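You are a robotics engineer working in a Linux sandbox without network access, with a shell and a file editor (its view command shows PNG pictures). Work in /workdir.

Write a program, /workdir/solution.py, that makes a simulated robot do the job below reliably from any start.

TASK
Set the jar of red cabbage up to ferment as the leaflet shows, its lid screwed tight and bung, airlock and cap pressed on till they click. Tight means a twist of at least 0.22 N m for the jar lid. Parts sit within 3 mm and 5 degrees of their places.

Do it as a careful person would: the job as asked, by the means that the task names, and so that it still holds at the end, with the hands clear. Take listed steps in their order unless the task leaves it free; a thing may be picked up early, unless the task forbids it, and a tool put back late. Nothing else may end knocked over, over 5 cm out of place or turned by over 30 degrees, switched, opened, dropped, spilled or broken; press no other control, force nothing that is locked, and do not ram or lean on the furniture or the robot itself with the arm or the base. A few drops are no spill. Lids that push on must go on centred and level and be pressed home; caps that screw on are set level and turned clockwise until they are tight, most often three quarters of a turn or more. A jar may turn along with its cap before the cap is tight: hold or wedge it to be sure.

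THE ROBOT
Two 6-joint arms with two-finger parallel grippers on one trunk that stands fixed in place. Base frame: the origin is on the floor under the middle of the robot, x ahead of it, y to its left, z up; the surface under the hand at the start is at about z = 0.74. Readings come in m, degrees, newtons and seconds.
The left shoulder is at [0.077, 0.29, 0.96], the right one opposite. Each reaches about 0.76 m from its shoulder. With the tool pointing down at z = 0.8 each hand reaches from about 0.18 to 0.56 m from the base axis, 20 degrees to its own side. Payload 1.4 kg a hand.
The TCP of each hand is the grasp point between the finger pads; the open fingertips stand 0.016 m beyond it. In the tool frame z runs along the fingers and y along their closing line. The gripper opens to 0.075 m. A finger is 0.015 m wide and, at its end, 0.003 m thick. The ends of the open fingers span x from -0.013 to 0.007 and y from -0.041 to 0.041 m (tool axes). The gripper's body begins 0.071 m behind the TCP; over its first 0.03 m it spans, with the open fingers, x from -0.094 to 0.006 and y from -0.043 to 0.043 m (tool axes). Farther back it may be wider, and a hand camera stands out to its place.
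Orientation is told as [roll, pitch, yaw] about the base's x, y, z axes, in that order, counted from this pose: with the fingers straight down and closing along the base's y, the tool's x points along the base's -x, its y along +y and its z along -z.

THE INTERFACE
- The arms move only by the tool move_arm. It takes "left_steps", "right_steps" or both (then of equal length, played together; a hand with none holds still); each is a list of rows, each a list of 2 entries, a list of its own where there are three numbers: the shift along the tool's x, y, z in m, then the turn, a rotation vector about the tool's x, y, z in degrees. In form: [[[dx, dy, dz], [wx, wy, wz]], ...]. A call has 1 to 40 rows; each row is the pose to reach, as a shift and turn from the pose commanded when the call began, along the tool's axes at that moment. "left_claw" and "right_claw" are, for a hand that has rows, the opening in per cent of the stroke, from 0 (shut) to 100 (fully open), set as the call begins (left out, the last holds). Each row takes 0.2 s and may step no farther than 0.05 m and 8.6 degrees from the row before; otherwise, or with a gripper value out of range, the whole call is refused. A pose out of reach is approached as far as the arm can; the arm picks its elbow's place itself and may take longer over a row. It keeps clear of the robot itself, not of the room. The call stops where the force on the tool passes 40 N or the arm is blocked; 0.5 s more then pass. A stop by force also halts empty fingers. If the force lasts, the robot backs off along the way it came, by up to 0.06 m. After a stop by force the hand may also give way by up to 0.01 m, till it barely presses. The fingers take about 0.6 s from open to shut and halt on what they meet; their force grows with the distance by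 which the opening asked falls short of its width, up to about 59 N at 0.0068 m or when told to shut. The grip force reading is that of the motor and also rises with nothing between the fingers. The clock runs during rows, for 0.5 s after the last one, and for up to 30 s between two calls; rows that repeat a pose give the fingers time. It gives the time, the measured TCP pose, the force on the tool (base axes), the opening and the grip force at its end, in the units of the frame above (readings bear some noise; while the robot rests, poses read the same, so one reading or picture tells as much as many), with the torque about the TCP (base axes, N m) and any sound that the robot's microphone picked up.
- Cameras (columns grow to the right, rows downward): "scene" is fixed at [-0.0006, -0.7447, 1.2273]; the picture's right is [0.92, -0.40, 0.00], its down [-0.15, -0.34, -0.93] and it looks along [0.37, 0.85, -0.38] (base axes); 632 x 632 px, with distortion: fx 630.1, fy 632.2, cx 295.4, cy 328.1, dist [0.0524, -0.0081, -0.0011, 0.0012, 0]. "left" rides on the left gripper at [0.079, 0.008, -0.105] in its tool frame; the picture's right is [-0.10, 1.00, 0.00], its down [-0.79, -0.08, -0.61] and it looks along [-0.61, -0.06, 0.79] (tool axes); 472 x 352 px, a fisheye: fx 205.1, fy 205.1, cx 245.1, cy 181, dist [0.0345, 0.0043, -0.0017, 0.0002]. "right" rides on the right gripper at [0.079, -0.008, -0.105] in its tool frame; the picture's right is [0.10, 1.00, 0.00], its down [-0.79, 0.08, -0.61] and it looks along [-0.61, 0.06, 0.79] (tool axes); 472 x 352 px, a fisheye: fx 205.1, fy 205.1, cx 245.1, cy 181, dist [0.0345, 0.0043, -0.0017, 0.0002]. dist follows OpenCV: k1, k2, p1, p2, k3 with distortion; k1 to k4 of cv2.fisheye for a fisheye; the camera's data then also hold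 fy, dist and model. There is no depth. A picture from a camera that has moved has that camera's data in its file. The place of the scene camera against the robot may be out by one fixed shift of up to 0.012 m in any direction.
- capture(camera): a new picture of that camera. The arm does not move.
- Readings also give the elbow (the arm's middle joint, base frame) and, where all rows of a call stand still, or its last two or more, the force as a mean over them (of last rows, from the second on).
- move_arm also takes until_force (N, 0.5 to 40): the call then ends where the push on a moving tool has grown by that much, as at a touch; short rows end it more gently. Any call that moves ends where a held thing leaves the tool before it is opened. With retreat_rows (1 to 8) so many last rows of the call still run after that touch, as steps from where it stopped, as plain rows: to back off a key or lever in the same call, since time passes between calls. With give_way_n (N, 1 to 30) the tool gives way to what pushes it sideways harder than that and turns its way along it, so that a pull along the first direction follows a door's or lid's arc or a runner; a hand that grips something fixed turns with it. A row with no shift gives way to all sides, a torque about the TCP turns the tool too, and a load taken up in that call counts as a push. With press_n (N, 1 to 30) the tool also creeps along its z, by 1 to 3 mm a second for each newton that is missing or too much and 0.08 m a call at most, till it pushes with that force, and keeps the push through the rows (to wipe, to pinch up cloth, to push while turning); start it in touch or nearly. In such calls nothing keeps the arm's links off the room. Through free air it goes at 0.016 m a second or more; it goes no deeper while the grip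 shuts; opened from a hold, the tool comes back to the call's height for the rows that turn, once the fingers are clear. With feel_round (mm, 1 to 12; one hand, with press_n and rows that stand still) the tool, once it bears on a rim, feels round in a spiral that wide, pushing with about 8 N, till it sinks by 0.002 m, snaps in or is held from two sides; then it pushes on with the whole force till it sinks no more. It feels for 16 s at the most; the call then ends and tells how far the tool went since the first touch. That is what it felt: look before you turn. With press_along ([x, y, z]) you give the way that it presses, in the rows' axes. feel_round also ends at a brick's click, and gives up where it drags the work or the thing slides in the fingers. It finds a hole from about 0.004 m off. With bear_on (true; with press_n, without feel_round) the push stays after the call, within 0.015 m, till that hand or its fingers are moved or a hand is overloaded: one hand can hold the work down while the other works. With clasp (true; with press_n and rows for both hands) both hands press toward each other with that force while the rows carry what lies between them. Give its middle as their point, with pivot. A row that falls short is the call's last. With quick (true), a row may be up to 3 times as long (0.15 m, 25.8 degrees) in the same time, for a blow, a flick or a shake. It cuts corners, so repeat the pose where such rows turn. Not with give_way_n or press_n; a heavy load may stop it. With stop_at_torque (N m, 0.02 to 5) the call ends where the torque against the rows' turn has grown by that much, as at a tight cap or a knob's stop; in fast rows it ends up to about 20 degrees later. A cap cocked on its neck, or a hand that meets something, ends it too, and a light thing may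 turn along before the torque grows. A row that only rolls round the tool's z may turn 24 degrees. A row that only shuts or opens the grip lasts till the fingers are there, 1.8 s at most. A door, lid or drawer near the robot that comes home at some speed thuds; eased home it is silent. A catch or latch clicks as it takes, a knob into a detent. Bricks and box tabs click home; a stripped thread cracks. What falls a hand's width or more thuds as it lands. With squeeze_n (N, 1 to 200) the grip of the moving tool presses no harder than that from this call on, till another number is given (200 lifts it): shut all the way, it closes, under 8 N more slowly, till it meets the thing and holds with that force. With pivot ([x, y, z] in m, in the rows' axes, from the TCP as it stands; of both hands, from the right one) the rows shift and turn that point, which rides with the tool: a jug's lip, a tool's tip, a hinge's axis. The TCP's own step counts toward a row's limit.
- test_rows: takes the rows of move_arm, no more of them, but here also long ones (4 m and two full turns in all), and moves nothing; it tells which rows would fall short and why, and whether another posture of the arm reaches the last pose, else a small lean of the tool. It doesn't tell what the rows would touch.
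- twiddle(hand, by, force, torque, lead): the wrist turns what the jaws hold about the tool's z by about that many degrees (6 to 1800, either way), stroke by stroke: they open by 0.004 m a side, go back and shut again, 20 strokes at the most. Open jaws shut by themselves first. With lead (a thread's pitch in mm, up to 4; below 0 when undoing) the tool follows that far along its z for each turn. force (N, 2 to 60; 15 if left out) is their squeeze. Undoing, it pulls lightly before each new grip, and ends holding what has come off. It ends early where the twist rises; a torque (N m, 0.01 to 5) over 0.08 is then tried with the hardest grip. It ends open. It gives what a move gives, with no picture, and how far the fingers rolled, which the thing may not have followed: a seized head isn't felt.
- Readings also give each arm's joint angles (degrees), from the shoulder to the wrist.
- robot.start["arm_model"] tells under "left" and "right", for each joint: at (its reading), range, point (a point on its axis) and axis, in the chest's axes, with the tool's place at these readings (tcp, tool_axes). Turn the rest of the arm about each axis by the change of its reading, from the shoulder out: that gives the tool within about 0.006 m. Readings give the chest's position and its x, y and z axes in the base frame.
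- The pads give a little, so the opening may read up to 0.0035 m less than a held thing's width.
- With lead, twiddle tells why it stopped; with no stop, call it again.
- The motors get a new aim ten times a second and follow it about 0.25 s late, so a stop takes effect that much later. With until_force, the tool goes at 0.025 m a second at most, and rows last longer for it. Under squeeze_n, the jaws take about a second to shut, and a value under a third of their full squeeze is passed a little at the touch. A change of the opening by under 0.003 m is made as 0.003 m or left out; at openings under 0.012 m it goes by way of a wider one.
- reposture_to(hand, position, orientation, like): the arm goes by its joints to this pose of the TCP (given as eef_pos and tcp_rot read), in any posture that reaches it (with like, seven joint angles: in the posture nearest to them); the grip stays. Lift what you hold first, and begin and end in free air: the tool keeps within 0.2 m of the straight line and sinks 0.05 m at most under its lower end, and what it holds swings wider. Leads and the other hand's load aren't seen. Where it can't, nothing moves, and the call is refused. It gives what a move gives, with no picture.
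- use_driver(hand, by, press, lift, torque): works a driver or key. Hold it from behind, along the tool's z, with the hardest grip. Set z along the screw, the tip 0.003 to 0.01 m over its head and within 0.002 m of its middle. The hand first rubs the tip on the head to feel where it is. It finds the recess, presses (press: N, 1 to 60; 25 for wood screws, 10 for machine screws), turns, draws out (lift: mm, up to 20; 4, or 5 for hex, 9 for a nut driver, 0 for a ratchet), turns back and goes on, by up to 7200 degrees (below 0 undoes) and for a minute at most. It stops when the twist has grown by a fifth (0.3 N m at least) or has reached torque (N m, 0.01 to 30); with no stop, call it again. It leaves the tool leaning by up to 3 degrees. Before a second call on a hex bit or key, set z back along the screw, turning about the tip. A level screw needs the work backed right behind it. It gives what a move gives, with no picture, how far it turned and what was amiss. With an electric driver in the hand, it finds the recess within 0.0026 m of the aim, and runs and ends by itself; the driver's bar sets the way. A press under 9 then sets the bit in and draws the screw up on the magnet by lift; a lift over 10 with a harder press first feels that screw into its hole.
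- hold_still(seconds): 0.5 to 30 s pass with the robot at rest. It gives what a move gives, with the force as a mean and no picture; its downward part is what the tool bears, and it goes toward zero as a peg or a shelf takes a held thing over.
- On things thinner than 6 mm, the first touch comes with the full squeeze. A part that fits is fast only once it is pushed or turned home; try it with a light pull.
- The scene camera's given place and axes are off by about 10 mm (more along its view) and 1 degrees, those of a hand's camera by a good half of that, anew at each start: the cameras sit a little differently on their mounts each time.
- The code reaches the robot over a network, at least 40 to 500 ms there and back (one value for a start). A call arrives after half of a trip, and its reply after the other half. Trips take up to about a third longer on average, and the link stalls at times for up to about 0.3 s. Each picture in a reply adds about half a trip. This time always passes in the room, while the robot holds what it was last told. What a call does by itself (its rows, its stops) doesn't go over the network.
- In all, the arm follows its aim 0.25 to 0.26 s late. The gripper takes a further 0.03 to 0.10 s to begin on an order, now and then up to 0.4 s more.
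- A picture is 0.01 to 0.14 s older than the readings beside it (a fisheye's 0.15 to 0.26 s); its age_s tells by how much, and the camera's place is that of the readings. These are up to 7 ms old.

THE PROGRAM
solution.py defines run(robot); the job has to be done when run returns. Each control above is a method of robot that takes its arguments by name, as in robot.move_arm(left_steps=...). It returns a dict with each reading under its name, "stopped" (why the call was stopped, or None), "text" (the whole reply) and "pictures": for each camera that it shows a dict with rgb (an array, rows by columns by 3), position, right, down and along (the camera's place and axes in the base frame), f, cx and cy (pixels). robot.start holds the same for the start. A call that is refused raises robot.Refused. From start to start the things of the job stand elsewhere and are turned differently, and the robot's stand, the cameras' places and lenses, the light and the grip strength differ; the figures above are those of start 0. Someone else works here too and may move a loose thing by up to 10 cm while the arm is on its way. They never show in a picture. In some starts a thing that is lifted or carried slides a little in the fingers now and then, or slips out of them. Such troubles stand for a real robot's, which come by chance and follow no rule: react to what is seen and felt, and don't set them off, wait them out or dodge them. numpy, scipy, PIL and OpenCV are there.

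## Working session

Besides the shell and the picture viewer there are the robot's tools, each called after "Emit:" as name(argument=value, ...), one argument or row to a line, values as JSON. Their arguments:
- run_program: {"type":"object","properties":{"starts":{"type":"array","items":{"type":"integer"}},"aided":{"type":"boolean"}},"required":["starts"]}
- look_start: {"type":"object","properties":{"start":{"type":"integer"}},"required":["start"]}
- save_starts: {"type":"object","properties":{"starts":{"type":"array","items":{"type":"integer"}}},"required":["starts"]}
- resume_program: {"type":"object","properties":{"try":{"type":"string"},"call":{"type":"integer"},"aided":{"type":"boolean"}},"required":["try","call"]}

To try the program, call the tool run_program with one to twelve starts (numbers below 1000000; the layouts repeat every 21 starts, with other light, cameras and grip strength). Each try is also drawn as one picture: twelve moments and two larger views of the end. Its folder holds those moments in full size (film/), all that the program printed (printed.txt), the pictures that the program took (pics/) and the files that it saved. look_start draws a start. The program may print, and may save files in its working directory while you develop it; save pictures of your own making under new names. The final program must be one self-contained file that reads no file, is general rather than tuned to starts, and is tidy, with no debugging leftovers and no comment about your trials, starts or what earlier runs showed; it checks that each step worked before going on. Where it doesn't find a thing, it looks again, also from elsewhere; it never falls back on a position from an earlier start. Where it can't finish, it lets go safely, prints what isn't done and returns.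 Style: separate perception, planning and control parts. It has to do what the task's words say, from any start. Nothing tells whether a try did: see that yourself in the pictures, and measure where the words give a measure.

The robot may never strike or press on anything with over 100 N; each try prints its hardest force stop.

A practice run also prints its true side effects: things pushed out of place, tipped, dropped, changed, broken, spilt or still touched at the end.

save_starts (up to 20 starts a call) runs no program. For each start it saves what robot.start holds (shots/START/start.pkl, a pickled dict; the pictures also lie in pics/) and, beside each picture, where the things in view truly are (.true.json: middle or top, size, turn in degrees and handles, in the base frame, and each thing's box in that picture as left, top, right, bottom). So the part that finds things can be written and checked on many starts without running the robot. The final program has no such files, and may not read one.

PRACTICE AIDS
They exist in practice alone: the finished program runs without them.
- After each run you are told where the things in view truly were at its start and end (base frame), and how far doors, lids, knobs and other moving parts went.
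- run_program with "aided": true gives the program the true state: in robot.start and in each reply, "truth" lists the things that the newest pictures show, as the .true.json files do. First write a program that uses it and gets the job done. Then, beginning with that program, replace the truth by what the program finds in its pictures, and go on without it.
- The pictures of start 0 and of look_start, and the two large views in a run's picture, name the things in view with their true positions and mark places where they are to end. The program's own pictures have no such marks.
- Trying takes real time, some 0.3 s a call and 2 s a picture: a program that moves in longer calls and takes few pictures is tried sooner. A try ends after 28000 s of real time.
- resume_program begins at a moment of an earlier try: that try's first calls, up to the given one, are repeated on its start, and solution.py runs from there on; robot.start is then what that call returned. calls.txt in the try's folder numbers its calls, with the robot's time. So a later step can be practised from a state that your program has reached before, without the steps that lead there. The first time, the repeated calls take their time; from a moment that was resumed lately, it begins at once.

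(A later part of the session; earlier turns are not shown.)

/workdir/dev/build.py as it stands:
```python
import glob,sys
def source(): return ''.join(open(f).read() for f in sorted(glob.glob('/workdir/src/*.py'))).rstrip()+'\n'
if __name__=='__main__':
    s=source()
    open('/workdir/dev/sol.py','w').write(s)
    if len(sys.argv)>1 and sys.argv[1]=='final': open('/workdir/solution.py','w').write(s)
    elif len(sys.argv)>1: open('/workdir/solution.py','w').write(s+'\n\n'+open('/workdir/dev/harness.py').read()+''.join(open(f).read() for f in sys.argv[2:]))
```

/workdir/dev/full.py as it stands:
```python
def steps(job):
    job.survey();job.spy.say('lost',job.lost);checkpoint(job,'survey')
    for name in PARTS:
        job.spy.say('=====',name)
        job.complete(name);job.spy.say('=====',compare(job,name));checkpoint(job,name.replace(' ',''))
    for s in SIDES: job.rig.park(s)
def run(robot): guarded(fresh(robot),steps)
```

```bash
cd /workdir && ls && wc -l src/* dev/* && cat dev/build.py dev/full.py
```

```text
dev
pics
runs
shots
solution.py
src
start0
     15 src/00_head.py
    211 src/10_geometry.py
    319 src/20_vision.py
    266 src/25_world.py
    132 src/28_survey.py
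    357 src/30_planning.py
    179 src/40_control.py
    380 src/50_task.py
      0 dev/__pycache__
      7 dev/build.py
     21 dev/cal1.py
     17 dev/cal2.py
     24 dev/cal3.py
     28 dev/cal4.py
     40 dev/cal_run.py
     41 dev/cam.py
     18 dev/e1.py
     28 dev/e2.py
     25 dev/e3.py
     12 dev/e4.py
     22 dev/e5.py
     16 dev/e6.py
     15 dev/e7.py
     24 dev/e8.py
     28 dev/fing.pkl
     68 dev/fing.py
      7 dev/full.py
     75 dev/harness.py
     39 dev/kin.py
     21 dev/kin0.py
     19 dev/lay.py
      9 dev/leaf.py
     16 dev/mont.py
     36 dev/ov.py
     19 dev/relook.py
      6 dev/res.py
   1859 dev/sol.py
     22 dev/stiff.py
     18 dev/stiff2.py
     33 dev/t_plan.py
     32 dev/t_survey.py
      7 dev/tr.py
     28 dev/v1.py
     92 dev/vis.py
   4631 totalwc: dev/__pycache__: Is a directory
```

```bash
cd /workdir && cat src/00_head* src/10_geometry*
```

```text
"""Set a jar of red cabbage up to ferment, as its leaflet shows.

Order: pressing grid, two weights, lid (screwed tight), bung, airlock, float, cap.

The file has five parts: geometry, perception, planning, control and the task.
Lengths are in metres and angles in radians unless a name says otherwise.
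"""
from collections import namedtuple
from functools import partial

import cv2
import numpy as np
from scipy.sparse.csgraph import dijkstra
from scipy.spatial.transform import Rotation

# =============================================================================
# Geometry: poses, the arms and the things of the job
# =============================================================================

MM = 0.001
DEG = np.pi / 180
UP = np.array([0.0, 0.0, 1.0])
TABLE_Z = 0.74

SIDES = ("left", "right")
OUTWARD = {"left": 1, "right": -1}
ARM_BASE = {"left": np.array([0.06, 0.3, 0.96]), "right": np.array([0.06, -0.3, 0.96])}
JOINT_LOW = np.array([-148, -88, 2, -88, -88, -118]) * DEG
JOINT_HIGH = np.array([148, 118, 175, 88, 88, 118]) * DEG
STRAIGHT_ELBOW = 26 * DEG
SHOULDER_OFFSET = 0.02
UPPER_ARM = 0.264
FOREARM = np.array([0.245, 0.0, 0.06])
WRIST_DROP = 0.074
WRIST_TO_TCP = np.array([-0.044, 0.0, -0.1664])
LINK_WEIGHTS = 9.8 * np.array([1.4, 1.0, 0.45, 1.1])
FINGERS_DOWN = np.diag([-1.0, 1.0, -1.0])
STROKE = 0.075
PARKED = {side: np.array([50 * OUTWARD[side], -5, 90, 80, 0, 0]) * DEG for side in SIDES}

# Each round thing as a stack of cylinders (radius, bottom, top) above its own origin.
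SHAPES = {
    "jar": [(0.0565, 0.0, 0.010)],
    "cabbage": [(0.051, 0.010, 0.100)],
    "grid": [(0.040, 0.0, 0.004), (0.0055, 0.004, 0.043), (0.003, 0.043, 0.046)],
    "weight": [(0.027, 0.0, 0.016)],
    "lid": [(0.052, 0.0, 0.013), (0.023, 0.013, 0.033)],
    "bung": [(0.009, 0.0, 0.014), (0.014, 0.014, 0.030)],
    "airlock": [(0.004, 0.0, 0.022), (0.017, 0.022, 0.080)],
    "float": [(0.011, 0.0, 0.036)],
    "cap": [(0.021, 0.0, 0.016)],
    "stand": [(0.037, 0.0, 0.024)],
}


def axis_rotation(axis, angle):
    """Rotation about a coordinate axis. Like most helpers here it also takes arrays of its values."""
    i, j = (axis + 1) % 3, (axis + 2) % 3
    R = np.zeros(np.shape(angle) + (3, 3))
    R[..., axis, axis] = 1
    R[..., i, i] = R[..., j, j] = np.cos(angle)
    R[..., j, i], R[..., i, j] = np.sin(angle), -np.sin(angle)
    return R


rot_x, rot_y, rot_z = (partial(axis_rotation, axis) for axis in range(3))


def rot(vector):
    return cv2.Rodrigues(np.asarray(vector, float))[0]


def rot_vector(R):
    return Rotation.from_matrix(R).as_rotvec()


def skew(v):
    return np.array([[0, -v[2], v[1]], [v[2], 0, -v[0]], [-v[1], v[0], 0]])


def length(v):
    return np.linalg.norm(v, axis=-1)


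def unit(v):
    return v / (length(v)[..., None] + 1e-12)


def wrap(angle):
    return (angle + np.pi) % (2 * np.pi) - np.pi


def heading_of(v):
    return np.arctan2(v[..., 1], v[..., 0])


def angle_between(a, b):
    return np.arccos(np.clip((unit(a) * unit(b)).sum(-1), -1, 1))


def swing(a, b):
    """The smallest rotation that takes direction a to direction b."""
    return rot(unit(np.cross(a, b)) * angle_between(a, b))


def pose(R=np.eye(3), p=(0, 0, 0)):
    T = np.zeros(np.broadcast_shapes(np.shape(R)[:-2], np.shape(p)[:-1]) + (4, 4))
    T[..., :3, :3], T[..., :3, 3], T[..., 3, 3] = R, p, 1
    return T


def inverse(T):
    return pose(T[:3, :3].T, -T[:3, :3].T @ T[:3, 3])


def carry(T, points):
    return np.asarray(points) @ T[:3, :3].T + T[:3, 3]


def nudged(T, twist):
    """T shifted by twist[:3] and turned about its own origin by twist[3:], in its parent's axes."""
    return pose(rot(twist[3:]) @ T[..., :3, :3], T[..., :3, 3] + twist[:3])


def shifted(T, shift):
    return pose(T[..., :3, :3], T[..., :3, 3] + shift)


def twist_between(A, B):
    return np.r_[B[:3, 3] - A[:3, 3], rot_vector(B[:3, :3] @ A[:3, :3].T)]


def hand_rotation(heading, tilt):
    """Fingers that close horizontally and point down, leaning by tilt towards the heading."""
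    return rot_z(heading) @ rot_y(-tilt) @ FINGERS_DOWN


def other_side(side):
    return SIDES[side == "left"]


def arm_chain(side, q):
    """Tool pose, and a point on and the direction of each joint's axis."""
    R0 = rot_z(q[..., 0])
    R1 = R0 @ rot_y(q[..., 1])
    R2 = R1 @ rot_y(q[..., 2] - np.pi / 2)
    R3 = R2 @ rot_y(q[..., 3] - np.pi / 2)
    R4 = R3 @ rot_x(q[..., 4])
    R5 = R4 @ rot_z(q[..., 5])
    base = ARM_BASE[side] + np.zeros_like(R0[..., 0])
    shoulder = base + SHOULDER_OFFSET * R0[..., 0]
    elbow = shoulder + UPPER_ARM * R1[..., 2]
    wrist = elbow + R2 @ FOREARM
    hand = wrist - WRIST_DROP * R3[..., 2]
    points = np.stack([base, shoulder, elbow, wrist, hand, hand], -2)
    axes = np.stack([R0[..., 2], R0[..., 1], R0[..., 1], R0[..., 1], R3[..., 0], R4[..., 2]], -2)
    return pose(R5 @ FINGERS_DOWN, hand + R5 @ WRIST_TO_TCP), points, axes


def jacobian(side, q):
    """How the tool is shifted and turned by each joint."""
    tool, points, axes = arm_chain(side, q)
    return np.c_[np.cross(axes, tool[:3, 3] - points), axes].T


def forward(side, q):
    return arm_chain(side, q)[0]


def solve_joints(side, T):
    """Joint angles for a tool pose, whatever their limits; for one too far off, the elbow is straight."""
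    R = T[..., :3, :3] @ FINGERS_DOWN
    hand = T[..., :3, 3] - R @ WRIST_TO_TCP - ARM_BASE[side]
    heading = heading_of(hand)
    M = rot_z(-heading) @ R
    pitch = np.arctan2(M[..., 0, 2], M[..., 2, 2])
    x = length(hand[..., :2]) - SHOULDER_OFFSET + WRIST_DROP * np.sin(pitch)
    z = hand[..., 2] + WRIST_DROP * np.cos(pitch)
    forearm = length(FOREARM)
    cosine = np.clip((x * x + z * z - UPPER_ARM ** 2 - forearm ** 2) / (2 * UPPER_ARM * forearm), -1, 1)
    bend = np.arccos(cosine)
    shoulder = np.arctan2(x, z) - np.arctan2(forearm * np.sin(bend), UPPER_ARM + forearm * cosine)
    elbow = bend + np.arctan2(FOREARM[2], FOREARM[0])
    return np.stack([heading, shoulder, elbow, pitch + np.pi - shoulder - elbow,
                     np.arcsin(np.clip(-M[..., 1, 2], -1, 1)), np.arctan2(M[..., 1, 0], M[..., 1, 1])], -1)


def joint_room(q):
    """How far the joints are from their nearest limit; a nearly straight elbow counts as a limit."""
    return np.minimum(np.minimum(q - JOINT_LOW, JOINT_HIGH - q).min(-1), (q[..., 2] - STRAIGHT_ELBOW) / 2)


def gravity_torques(side, q):
    """Rough torque of the arm's own weight about each joint (N m)."""
    tool, points, axes = arm_chain(side, q)
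    centres = np.concatenate([(points[..., 1:4, :] + points[..., 2:5, :]) / 2,
                              points[..., 4:5, :] + 0.055 * tool[..., None, :3, 2]], -2)
    torques = np.zeros(np.shape(q))
    for j in range(1, 5):
        arm = LINK_WEIGHTS[j - 1:] @ (centres[..., j - 1:, :] - points[..., j:j + 1, :])
        torques[..., j] = arm[..., 0] * axes[..., j, 1] - arm[..., 1] * axes[..., j, 0]
    return torques


def height_of(kind):
    return SHAPES[kind][-1][2]


def radius_of(kind):
    return max(radius for radius, _, _ in SHAPES[kind])


def middle_of(kind, T):
    return T[:3, 3] + T[:3, 2] * height_of(kind) / 2


def standing(xy, z=TABLE_Z):
    return pose(p=(xy[0], xy[1], z))


def lying(kind, xy, yaw):
    """A thing on its side on the table, its middle over xy and its top end towards yaw."""
    R = rot_z(yaw) @ rot_y(np.pi / 2)
    return pose(R, np.r_[xy[:2], TABLE_Z + radius_of(kind)] - R[:, 2] * height_of(kind) / 2)
```

```bash
cd /workdir && cat src/20_vision* src/25_world*
```

```text
# =============================================================================
# Perception: pictures, outlines and the map
# =============================================================================

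# Hue (degrees), its tolerance and the range of saturation, with the table's colour taken as white.
COLOURS = {
    "jar": (182, 30, 0.12, 9), "cabbage": (-42, 38, 0.08, 9), "grid": (-100, 28, 0.03, 0.125),
    "weight": (-110, 13, 0.19, 9), "lid": (182, 25, 0.17, 9), "bung": (53, 10, 0.38, 9),
    "airlock": (-120, 28, 0.07, 0.45), "float": (80, 12, 0.28, 9), "cap": (26, 14, 0.33, 9),
    "stand": (62, 14, 0.11, 0.33), "paper": (-100, 40, 0.03, 0.13),
}

Edges = namedtuple("Edges", "points pixels normals")


class View:
    """One picture with its lens, split into colour channels."""

    def __init__(self, picture):
        self.rgb = picture["rgb"]
        self.focal = np.array([picture["f"], picture.get("fy", picture["f"])])
        self.centre = np.array([picture["cx"], picture["cy"]])
        self.dist = np.array(picture.get("dist", np.zeros(5)))
        self.fisheye = picture.get("model") == "fisheye"
        axes = np.array([picture["right"], picture["down"], picture["along"]]).T
        self.given_pose = pose(Rotation.from_matrix(axes).as_matrix(), picture["position"])
        self.pose = self.given_pose

    def balance(self, white):
        colour = (self.rgb / white).astype(np.float32)
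        r, g, b = np.moveaxis(colour, 2, 0)
        warm, yellow = (r - g) / 2, (r + g - 2 * b) * 0.2887
        self.linear = colour ** 2.2
        self.light = (r + g + b) / 3
        self.saturation = np.hypot(warm, yellow) / (self.light + 0.02)
        self.hue = np.degrees(np.arctan2(yellow, warm))
        self.robot = (self.light < 0.33) & (self.saturation < 0.2)
        self.hand = cv2.dilate(cv2.erode(self.robot.astype(np.uint8), np.ones((3, 3))), np.ones((7, 7))) > 0
        self.table = (self.saturation < 0.04) & (self.light > 0.55)
        self.masks = {}

    def table_colour(self):
        """Median colour of the bright pixels where the table should be; None if little shows."""
        x, y = np.meshgrid(np.arange(0.25, 0.65, 0.01), np.arange(-0.4, 0.5, 0.01))
        pixels = self.project(np.c_[x.ravel(), y.ravel(), np.full(x.size, TABLE_Z)])
        colours = self.sample(self.rgb, pixels).astype(float)
        warm = (colours[:, 0] > 1.02 * colours[:, 2]) & (colours.min(1) > 0.68 * colours.max(1))
        colours = colours[warm & (colours[:, 2] > 75)]
        if len(colours) < 60:
            return None
        light = colours.sum(1)
        return np.median(colours[light > 0.7 * np.percentile(light, 85)], 0)

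    def mask(self, kind):
        if kind not in self.masks:
            hue, tolerance, low, high = COLOURS[kind]
            darkest = 0.7 if kind in ("grid", "paper") else 0.15
            self.masks[kind] = ((np.abs((self.hue - hue + 180) % 360 - 180) < tolerance)
                                & (self.saturation > low) & (self.saturation < high)
                                & (self.light > darkest))
        return self.masks[kind]

    def pixels_of(self, X):
        """Pixels of points given in the camera's axes."""
        d = self.dist
        if self.fisheye:
            r = np.hypot(X[..., 0], X[..., 1]) + 1e-12
            t = np.arctan2(r, X[..., 2])
            scale = t * np.polyval([d[3], d[2], d[1], d[0], 1], t * t) / r
            flat = X[..., :2] * scale[..., None]
        else:
            x, y = np.moveaxis(X[..., :2] / np.maximum(X[..., 2:], 1e-3), -1, 0)
            r2 = np.minimum(x * x + y * y, 2)
            k = np.polyval([d[4], d[1], d[0], 1], r2)
            flat = np.stack([x * k + 2 * d[2] * x * y + d[3] * (r2 + 2 * x * x),
                             y * k + d[2] * (r2 + 2 * y * y) + 2 * d[3] * x * y], -1)
        return flat * self.focal + self.centre

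    def rays_of(self, pixels):
        """Unit rays in the camera's axes."""
        pixels = np.asarray(pixels, float)
        flat = (pixels - self.centre) / self.focal
        for _ in range(6):
            if self.fisheye:
                t = np.linalg.norm(flat, axis=-1, keepdims=True)
                rays = np.concatenate([unit(flat) * np.sin(t), np.cos(t)], -1)
            else:
                rays = unit(np.concatenate([flat, np.ones_like(flat[..., :1])], -1))
            flat = flat + 0.9 * (pixels - self.pixels_of(rays)) / self.focal
        return rays

    def project(self, points):
        return self.pixels_of(carry(inverse(self.pose), points))

    def on_plane(self, pixels, z):
        rays = self.rays_of(pixels) @ self.pose[:3, :3].T
        reach = (z - self.pose[2, 3]) / np.minimum(rays[..., 2:], -1e-3)
        return self.pose[:3, 3] + rays * reach

    @staticmethod
    def sample(image, pixels):
        """Interpolated values of an image; zero outside it."""
        if image.dtype == bool:
            image = image.astype(np.float32)
        flat = np.clip(pixels.reshape(-1, 2), -9, 9999).astype(np.float32)
        padded = np.resize(flat, (-(-max(len(flat), 1) // 256), 256, 2))
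        values = cv2.remap(image, padded, None, cv2.INTER_LINEAR)
        values = values.reshape(-1, *image.shape[2:])[:len(flat)]
        return values.reshape(*pixels.shape[:-1], *image.shape[2:])


def ray_depths(shape, origin, rays):
    """Distance along each ray to a stack of cylinders, in the stack's axes; infinite for a miss."""
    depth = np.full(len(rays), np.inf)
    a = rays[:, 0] ** 2 + rays[:, 1] ** 2 + 1e-12
    b = rays[:, :2] @ origin[:2]
    rise = np.where(np.abs(rays[:, 2]) < 1e-9, 1e-9, rays[:, 2])
    for radius, bottom, top in shape:
        gap = b * b - a * (origin[:2] @ origin[:2] - radius ** 2)
        root = np.sqrt(np.maximum(gap, 0))
        ends = np.sort([(bottom - origin[2]) / rise, (top - origin[2]) / rise], 0)
        enter, leave = np.maximum((-b - root) / a, ends[0]), np.minimum((root - b) / a, ends[1])
        depth = np.minimum(depth, np.where((gap > 0) & (leave > np.maximum(enter, 0)), enter, np.inf))
    return depth


def rim_points(radius, z, count):
    a = np.arange(count) * 2 * np.pi / count
    points = np.c_[radius * np.cos(a), radius * np.sin(a), np.full(count, z)]
    return points, np.c_[-np.sin(a), np.cos(a), np.zeros(count)]


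def outline(view, shape, T):
    """Points on the silhouette of a shape at pose T in the camera: own axes, pixels, outward normals."""
    eye = inverse(T)[:3, 3]
    distance, aside = np.linalg.norm(eye), np.hypot(eye[0], eye[1])
    density = view.focal[0] / distance / 1.5
    parts = []
    for radius, bottom, top in shape:
        count = int(np.clip(2 * np.pi * radius * density, 12, 140))
        parts += [rim_points(radius, z, count) for z in (bottom, top)]
        if aside > radius:
            count = int(np.clip((top - bottom) * density * aside / distance, 1, 40))
            heights = bottom + (top - bottom) * (np.arange(count) + 0.5) / count
            for a in np.arctan2(eye[1], eye[0]) + np.array([-1, 1]) * np.arccos(radius / aside):
                points = np.outer(heights, UP) + radius * np.array([np.cos(a), np.sin(a), 0])
                parts.append((points, np.tile(UP, (count, 1))))
    points, tangents = (np.vstack(column) for column in zip(*parts))
    pixels = view.pixels_of(carry(T, points))
    normals = unit(view.pixels_of(carry(T, points + 1e-4 * tangents)) - pixels) @ [[0, -1], [1, 0]]
    beside = view.rays_of(np.vstack([pixels + 0.3 * normals, pixels - 0.3 * normals])) @ T[:3, :3]
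    ahead, behind = np.isfinite(ray_depths(shape, eye, beside)).reshape(2, -1)
    normals[ahead] *= -1
    keep = ahead != behind
    return points[keep], pixels[keep], normals[keep]


def search_lines(pixels, normals, reach):
    offsets = np.arange(-reach - 3, reach + 3.01, 0.5)
    return offsets, pixels[:, None] + normals[:, None] * offsets[:, None]


def steepest_rise(offsets, profiles, inside, outside, least):
    """Offset of the best rising step between an inside and an outside in each profile, and if it has one."""
    slope = np.zeros_like(profiles)
    slope[:, 2:-2] = profiles[:, 4:] + profiles[:, 3:-1] - profiles[:, 1:-3] - profiles[:, :-4]
    valid = np.zeros(profiles.shape, bool)
    valid[:, 6:-6] = inside[:, :-12] & outside[:, 12:] & outside[:, 10:-2]
    valid[:, 1:-1] &= (slope[:, 1:-1] >= slope[:, 2:]) & (slope[:, 1:-1] >= slope[:, :-2])
    best = np.argmax(slope * valid * (1 - 0.5 * np.abs(offsets) / offsets[-1]), 1).clip(3, len(offsets) - 4)
    rows, near = np.arange(len(profiles)), np.arange(-3, 4)
    peak = slope[rows[:, None], best[:, None] + near]
    peak = np.maximum(peak - 0.6 * peak[:, 3:4], 0)
    offset = offsets[best] + 0.5 * (peak @ near) / (peak.sum(1) + 1e-9)
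    return offset, valid[rows, best] & (slope[rows, best] > least)


def edge_profiles(view, kind, lines):
    """Along each line of pixels, a value that rises where a thing ends, and which pixels are the thing's."""
    colours = view.sample(view.linear, lines)
    if kind == "airlock":
        warmth = np.log((colours[..., 0] + 0.01) / (colours[..., 2] + 0.01))
        step = warmth - np.median(warmth[:, -4:], 1, keepdims=True)
        return 0.4 * np.clip(step, -0.45, 0.1), (step < -0.2) & (warmth < -0.25)
    own = view.sample(view.mask(kind), lines) > 0.5
    if kind == "grid" or not own.any():
        return -0.6 * colours[..., 2], own
    deep = own[:, :-4] & own[:, 4:]
    tint = unit(np.median(unit(colours[:, :-4][deep] if deep.any() else colours[own]), 0))
    return np.linalg.norm(colours - (colours @ tint)[..., None] * tint, axis=2), own


def find_edges(view, kind, T, reach, others=()):
    """Measured silhouette of a thing expected at pose T in the camera; others may hide parts of it.

    Also returns how many of its points should be in sight and how many of these were found.
    """
    points, pixels, normals = outline(view, SHAPES[kind], T)
    shown = (view.sample(view.light, pixels + 3 * normals) > 0.05) & (view.sample(view.hand, pixels) < 0.5)
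    X = carry(T, points)
    for shape, other in others:
        back = inverse(other)
        rays = view.rays_of(pixels[shown] + normals[shown]) @ other[:3, :3]
        shown[shown] = ray_depths(shape, back[:3, 3], rays) > np.linalg.norm(X[shown], axis=1) - 2 * MM
    points, pixels, normals = points[shown], pixels[shown], normals[shown]
    offsets, lines = search_lines(pixels, normals, reach)
    if len(points) < 10:
        return None, (len(points), 0)
    profiles, own = edge_profiles(view, kind, lines)
    clear = ~own & (view.sample(view.robot, lines) < 0.3) & (view.sample(view.light, lines) > 0.1)
    offset, found = steepest_rise(offsets, profiles, own, clear, 0.08)
    edges = Edges(points[found], (pixels + normals * offset[:, None])[found], normals[found])
    return edges if found.sum() >= 10 and found.mean() > 0.2 else None, (len(points), found.sum())


def edge_misfit(view, edges, T):
    return ((view.pixels_of(carry(T, edges.points)) - edges.pixels) * edges.normals).sum(1)


def edge_information(view, edges, T, tolerance, slack=0.15):
    """Normal equations of the edges for a nudge of the pose T, in the camera's axes.

    The outline as a whole may be shifted or swollen by about slack pixels.
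    """
    X = carry(T, edges.points)
    misfit = edge_misfit(view, edges, T)
    moved = view.pixels_of(X[None] + 1e-6 * np.eye(3)[:, None]) - view.pixels_of(X)
    gradient = (moved * edges.normals).sum(2).T / 1e-6
    J = np.c_[gradient, np.cross(X - T[:3, 3], gradient), edges.normals, np.ones(len(X))]
    weights = 1 / (1 + (misfit / tolerance) ** 2) ** 2 / max(tolerance, 0.6) ** 2
    H, g = J.T * weights @ J, J.T * weights @ misfit
    gain = np.linalg.solve(H[6:, 6:] + np.eye(3) / slack ** 2, H[6:, :6]).T
    return H[:6, :6] - gain @ H[6:, :6], g[:6] - gain @ g[6:]


def finger_outline(opening):
    """The outer and inner edge of each finger as the hand's camera sees them, with the side that is free."""
    z_outer, z_inner = np.linspace(13, -44, 40), np.linspace(16, -20, 20)
    thickness = np.interp(-z_outer, np.arange(-16, 49, 8), [2.4, 3.6, 5, 6.2, 8.1, 11.6, 14.8, 18, 21.2])
    flare = np.interp(-z_inner, np.arange(-16, 25, 10), [-5.3, -14.9, -22.4, -28.5, -37.3])
    half = opening / 2 / MM
    for side in (-1, 1):
        yield np.c_[7 + 0.0091 * (16 - z_outer), side * (half + thickness), z_outer] * MM, side
        x, z = np.r_[np.linspace(3, -5.3, 6)[:-1], flare], np.r_[np.full(5, 16), z_inner]
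        yield np.c_[x, np.full(25, side * (half + 0.4)), z] * MM, -side


def calibrate_mount(views, opening, given):
    """True pose of a hand's camera in the tool, from where its pictures show the fingers."""
    tool, total = inverse(given), np.zeros(6)
    prior = np.diag(1 / np.repeat([5 * MM, 0.35 * DEG], 3) ** 2)
    for reach in (16, 12, 8, 5, 3, 2, 2):
        sightings = []
        for view in views:
            parts = []
            for points, side in finger_outline(opening):
                pixels = view.pixels_of(carry(tool, points))
                normals = unit(np.gradient(pixels, axis=0)) @ [[0, -1], [1, 0]]
                normals *= np.sign(normals[:, :1]) * side
                offsets, lines = search_lines(pixels, normals, reach)
                light = view.sample(view.linear, lines).mean(2)
                offset, found = steepest_rise(offsets, light, light < 0.09, light > 0.15, 0.05)
                parts.append((points[found], (pixels + normals * offset[:, None])[found], normals[found]))
            sightings.append((view, Edges(*(np.vstack(column) for column in zip(*parts)))))
        for _ in range(3):
            H, g = prior.copy(), prior @ total
            for view, edges in sightings:
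                information, pull = edge_information(view, edges, tool, reach / 2.5)
                H, g = H + information, g + pull
            total = total - np.linalg.solve(H, g)
            tool = nudged(inverse(given), total)
    return inverse(tool)


def silhouette(view, kind, T):
    """Filled outline of a thing at the base pose T, as a mask of the picture."""
    image = np.zeros(view.light.shape, np.uint8)
    for radius, bottom, top in SHAPES[kind]:
        points = np.vstack([rim_points(radius, z, 20)[0] for z in (bottom, top)])
        pixels = np.clip(view.project(carry(T, points)), -999, 1999)
        cv2.fillConvexPoly(image, cv2.convexHull((pixels * 8).astype(np.int32)), 1, shift=3)
    return image > 0


Blob = namedtuple("Blob", "pixel place size region")


def find_blobs(view, kind, smallest=0.5, largest=1.4):
    """Patches of a thing's colour that lie on the table and have about its size."""
    mask = view.mask(kind).astype(np.uint8)
    if kind in ("grid", "airlock", "cabbage"):
        mask = cv2.morphologyEx(mask, cv2.MORPH_CLOSE, np.ones((3, 3), np.uint8))
    if kind in ("grid", "airlock", "stand"):
        mask = cv2.morphologyEx(mask, cv2.MORPH_OPEN, np.ones((3, 3), np.uint8))
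    blobs = []
    for contour in cv2.findContours(mask, cv2.RETR_EXTERNAL, cv2.CHAIN_APPROX_NONE)[0]:
        moments = cv2.moments(contour)
        if moments["m00"] < 15:
            continue
        pixel = np.array([moments["m10"], moments["m01"]]) / moments["m00"]
        place = view.on_plane(pixel, TABLE_Z + blob_height(kind))
        if not (0.05 < place[0] < 0.95 and abs(place[1]) < 0.75):
            continue
        region = cv2.drawContours(np.zeros_like(mask), [contour], 0, 1, -1)
        poses = [lying(kind, place, a) for a in (0, 1.6)] if kind == "airlock" else [standing(place)]
        size = region.sum() / max(np.mean([silhouette(view, kind, T).sum() for T in poses]), 1)
        if not smallest < size < largest:
            continue
        near, far = (cv2.dilate(region, np.ones((n, n), np.uint8)) > 0 for n in (7, 11))
        if view.table[far & ~near].mean() > (0.25 if kind == "cabbage" else 0.4):
            blobs.append(Blob(pixel, place, size, region > 0))
    return blobs


def blob_height(kind):
    """Height over the table of the point that the middle of a thing's patch shows."""
    return {"airlock": 0.017, "grid": 0.004, "cabbage": 0.055}.get(kind, height_of(kind) / 2)


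# An arm's errors: joint offsets, give under its own weight, shift of its base, nudge of its tool.
ARM_ERROR_MEAN = np.r_[np.zeros(6), np.array([0.04, 0.1, 0.4, 0.8]) * DEG, np.zeros(9)]
ARM_ERROR_SPREAD = np.r_[np.array([0.6, 1, 2, 3, 1, 2.5]) * DEG, np.array([0.06, 0.3, 0.5, 0.7]) * DEG,
                         np.array([15, 2.5, 5]) * MM, [0.7 * MM] * 3, [0.3 * DEG] * 3]
PLAY_SPREAD = np.repeat([0.7 * MM, 0.15 * DEG], 3)
IN_HAND_SPREAD = np.r_[np.array([1, 0.3, 1]) * MM, np.array([0.4, 1.5, 0.4]) * DEG]
SCENE_SPREAD = np.repeat([12 * MM, 1 * DEG], 3)


def spread(across, height, tilt_degrees, yaw_degrees=0.01):
    """Standard deviations of a pose, from millimetres and degrees."""
    return np.r_[np.array([across, across, height]) * MM,
                 np.array([tilt_degrees, tilt_degrees, yaw_degrees]) * DEG]


class Thing:
    """A thing of the job. Its pose is in the base frame, or in the tool of the hand that holds it."""

    def __init__(self, kind, T):
        self.kind, self.pose, self.holder = kind, T, None
        self.watched = kind != "stand"


class Moment:
    """Pictures taken while both arms stood still at the joint readings q."""

    def __init__(self, q, views):
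        self.q, self.views = q, views
        self.seen, self.counts = {}, {}

    def evidence(self, name):
        """How many points of a thing's outline should have been in sight, and how many were found."""
        return sum((counts for (_, other, _), counts in self.counts.items() if other == name), np.zeros(2))

    def shows(self, name):
        return any(found >= max(15, 0.45 * expected)
                   for (_, other, _), (expected, found) in self.counts.items() if other == name)

    def misses(self, name):
        expected, found = self.evidence(name)
        return expected > 40 and found < 0.15 * expected


class World:
    """Estimates of the things' poses and of the robot's own errors, with one joint covariance."""

    def __init__(self):
        self.errors = {side: ARM_ERROR_MEAN.copy() for side in SIDES}
        self.play = {side: np.zeros(6) for side in SIDES}
        self.mounts, self.things, self.slots = {}, {}, {}
        self.scene_error = np.zeros(6)
        self.covariance = np.zeros((0, 0))
        self.leaflet, self.free_table = None, None
        for side in SIDES:
            self._reset_slot(side, ARM_ERROR_SPREAD)
        self._reset_slot("scene", SCENE_SPREAD)

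    def _reset_slot(self, name, deviations):
        if name not in self.slots:
            self.slots[name] = np.arange(len(deviations)) + len(self.covariance)
            self.covariance = np.pad(self.covariance, (0, len(deviations)))
        slot = self.slots[name]
        self.covariance[slot, :] = self.covariance[:, slot] = 0
        self.covariance[slot, slot] = deviations ** 2

    def put(self, name, T, deviations, holder=None):
        """Forget what was known about a thing's pose and start from T."""
        thing = self.things.setdefault(name, Thing(name.split()[0], T))
        thing.pose, thing.holder = T, holder
        self._reset_slot(name, deviations)

    def loosen(self, name, deviations, height=0.0):
        """Allow for a shift of a thing and a turn about the point of its axis at this height."""
        lever = np.eye(6)
        lever[:3, 3:] = skew(height * self.things[name].pose[:3, 2])
        self.covariance[np.ix_(self.slots[name], self.slots[name])] += lever * deviations ** 2 @ lever.T

    def grip(self, name, side, tool, height):
        """A thing is now in a hand, whose pads have centred it and set it square."""
        T = inverse(tool) @ self.things[name].pose
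        held_point = carry(T, UP * height) * [1, 0, 1]
        R = swing(T[:3, 2], T[:3, 2] * [1, 0, 1]) @ T[:3, :3]
        self.put(name, pose(R, held_point - height * R[:, 2]), np.full(6, 1e-4), side)
        self.loosen(name, IN_HAND_SPREAD, height)

    def attach(self, name, base, height, deviations):
        """A thing now stands on the axis of another one, at this height over the table."""
        self.put(name, standing(self.things[base].pose[:2, 3], TABLE_Z + height), deviations)
        own, other = self.slots[name][:2], self.slots[base][:2]
        self.covariance[own, :] += self.covariance[other, :]
        self.covariance[:, own] += self.covariance[:, other]

    def slide(self, names, shift, deviation):
        """Some things have slid together over the table, by shift give or take the deviation."""
        for name in names:
            self.things[name].pose = shifted(self.things[name].pose, np.r_[shift, 0])
        for axis in (0, 1):
            slots = [self.slots[name][axis] for name in names]
            self.covariance[np.ix_(slots, slots)] += deviation ** 2

    def held_by(self, side):
        return next((name for name, thing in self.things.items() if thing.holder == side), None)

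    def doubt(self, name):
        return np.sqrt(np.diag(self.covariance)[self.slots[name]])

    def joint_errors(self, side, q):
        errors = self.errors[side]
        return errors[:6] + np.r_[0, errors[6:10], 0] * gravity_torques(side, q)

    def tool(self, side, q):
        """True pose of the tool when the joints read q."""
        errors = self.errors[side]
        T = forward(side, q + self.joint_errors(side, q)) @ nudged(np.eye(4), errors[13:])
        return nudged(shifted(T, errors[10:13]), self.play[side])

    def joints_for(self, side, T):
        """Joint readings at which the tool is truly at T."""
        errors = self.errors[side]
        T = shifted(nudged(T, -self.play[side]), -errors[10:13]) @ inverse(nudged(np.eye(4), errors[13:]))
        q = true_q = solve_joints(side, T)
        for _ in range(3):
            q = true_q - self.joint_errors(side, q)
        straight = true_q[..., 2:3] < STRAIGHT_ELBOW - 5 * DEG
        return np.where(straight, true_q, q)

    def pose_of(self, name, q):
        thing = self.things[name]
        return thing.pose if thing.holder is None else self.tool(thing.holder, q[thing.holder]) @ thing.pose

    def aim_views(self, moment):
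        """Give each picture of a moment the pose that the present estimates say it has."""
        for camera, view in moment.views.items():
            if camera == "scene":
                view.pose = nudged(view.given_pose, self.scene_error)
            else:
                view.pose = self.tool(camera, moment.q[camera]) @ self.mounts[camera]

    def absorb(self, moments, measure, reaches, keep=True):
        """Fit the estimates to what measure(moment, camera, poses, reach) finds in the pictures.

        measure returns {name: function of the thing's pose in the camera giving normal equations}.
        The pictures are measured anew for each reach. With keep false the covariance stays as it was.
        """
        size = len(self.covariance)
        prior = np.zeros((size + 12 * len(moments),) * 2)
        scale = np.sqrt(np.diag(self.covariance))
        prior[:size, :size] = np.linalg.inv(self.covariance / np.outer(scale, scale)) / np.outer(scale, scale)
        prior[size:, size:] = np.diag(np.tile(PLAY_SPREAD, 2 * len(moments)) ** -2.0)
        before = (dict(self.errors), self.scene_error, {n: t.pose for n, t in self.things.items()})
        plays = size + np.arange(12 * len(moments)).reshape(-1, 2, 6)
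        x = np.zeros(len(prior))
        for reach in reaches:
            slopes = [{side: self._tool_slopes(side, m.q[side]) for side in SIDES} for m in moments]
            terms = {}
            for _ in range(3):
                H, g = prior.copy(), prior @ x
                for i, moment in enumerate(moments):
                    self.play = dict(zip(SIDES, x[plays[i]]))
                    self.aim_views(moment)
                    tools = {side: self.tool(side, moment.q[side]) for side in SIDES}
                    poses = {name: thing.pose if thing.holder is None else tools[thing.holder] @ thing.pose
                             for name, thing in self.things.items()}
                    for camera, view in moment.views.items():
                        local = {name: inverse(view.pose) @ T for name, T in poses.items()}
                        if (i, camera) not in terms:
                            terms[i, camera] = measure(moment, camera, local, reach)
                        for name, equations in terms[i, camera].items():
                            A = self._pose_slopes(name, poses[name], camera, view, tools, slopes[i], plays[i], len(x))
                            information, pull = equations(local[name])
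                            H += A.T @ information @ A
                            g += A.T @ pull
                x = x - np.linalg.solve(H, g)
                self._apply(before, x)
        for i, moment in enumerate(moments):
            self.play = dict(zip(SIDES, x[plays[i]]))
            self.aim_views(moment)
        if keep:
            scale = np.sqrt(np.diag(H))
            self.covariance = (np.linalg.inv(H / np.outer(scale, scale)) / np.outer(scale, scale))[:size, :size]

    def _apply(self, before, x):
        errors, scene_error, poses = before
        self.errors = {side: errors[side] + x[self.slots[side]] for side in SIDES}
        self.scene_error = scene_error + x[self.slots["scene"]]
        for name, thing in self.things.items():
            thing.pose = nudged(poses[name], x[self.slots[name]])

    def _tool_slopes(self, side, q):
        """How the true tool pose is nudged by each of the arm's errors."""
        tool, joints = forward(side, q + self.errors[side][:6]), jacobian(side, q + self.errors[side][:6])
        give = (joints * gravity_torques(side, q))[:, 1:5]
        return np.c_[joints, give, np.eye(6)[:, :3], np.kron(np.eye(2), tool[:3, :3])]

    def _pose_slopes(self, name, T, camera, view, tools, slopes, plays, size):
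        """How a thing's pose in a camera is nudged by each unknown."""
        def lever(origin):
            return np.block([[np.eye(3), -skew(T[:3, 3] - origin)], [np.zeros((3, 3)), np.eye(3)]])

        A = np.zeros((6, size))
        holder = self.things[name].holder
        A[:, self.slots[name]] = np.kron(np.eye(2), tools[holder][:3, :3] if holder else np.eye(3))
        for side, sign in ((holder, 1), (camera, -1)):
            if side == "scene":
                A[:, self.slots[side]] = -lever(view.pose[:3, 3])
            elif side is not None:
                A[:, self.slots[side]] += sign * lever(tools[side][:3, 3]) @ slopes[side]
                A[:, plays[SIDES.index(side)]] += sign * lever(tools[side][:3, 3])
        return np.kron(np.eye(2), view.pose[:3, :3].T) @ A

    def observe(self, moments, reaches=(12, 6, 3, 2)):
        """Refine everything from the outlines in the pictures; each moment keeps what it showed."""
        def measure(moment, camera, local, reach):
            view, terms = moment.views[camera], {}
            for name, T in local.items():
                sightings = []
                for kind in self.visible_kinds(name):
                    edges, counts = find_edges(view, kind, T, reach, self._screens(name, kind, local))
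                    moment.counts[camera, name, kind] = np.array(counts)
                    if edges is not None:
                        sightings.append((kind, edges))
                moment.seen[camera, name] = sightings
                if sightings:
                    terms[name] = outline_equations(view, sightings, reach)
            return terms

        self.absorb(moments, measure, reaches)

    def visible_kinds(self, name):
        thing = self.things[name]
        return () if not thing.watched else ("cabbage", "jar") if name == "jar" else (thing.kind,)

    def _screens(self, name, kind, local):
        """Shapes and poses of the things that may hide a thing from the camera."""
        middle = middle_of(kind, local[name])
        for other, T in local.items():
            other_kind = blob_kind(other)
            if other == name and kind != "jar":
                continue
            centre = middle_of(other_kind, T)
            if angle_between(centre, middle) < 0.08 / length(centre) + 0.08 / length(middle):
                yield SHAPES[other_kind], T


def outline_equations(view, sightings, reach):
    def equations(T):
        parts = [edge_information(view, edges, T, reach / 2.5, EDGE_SLACK.get(kind, 0.15))
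                 for kind, edges in sightings]
        return sum(part[0] for part in parts), sum(part[1] for part in parts)
    return equations


EDGE_SLACK = {"cabbage": 0.4, "airlock": 0.5, "grid": 0.25, "jar": 0.25}


def blob_equations(view, name, pixel, tolerance):
    """Normal equations that draw the middle of a thing to a pixel."""
    kind = blob_kind(name)
    edges = Edges(np.tile(UP * blob_height(kind), (2, 1)), np.tile(pixel, (2, 1)), np.eye(2))
    return lambda T: edge_information(view, edges, T, tolerance)


def blob_kind(name):
    return "cabbage" if name == "jar" else name.split()[0]
```

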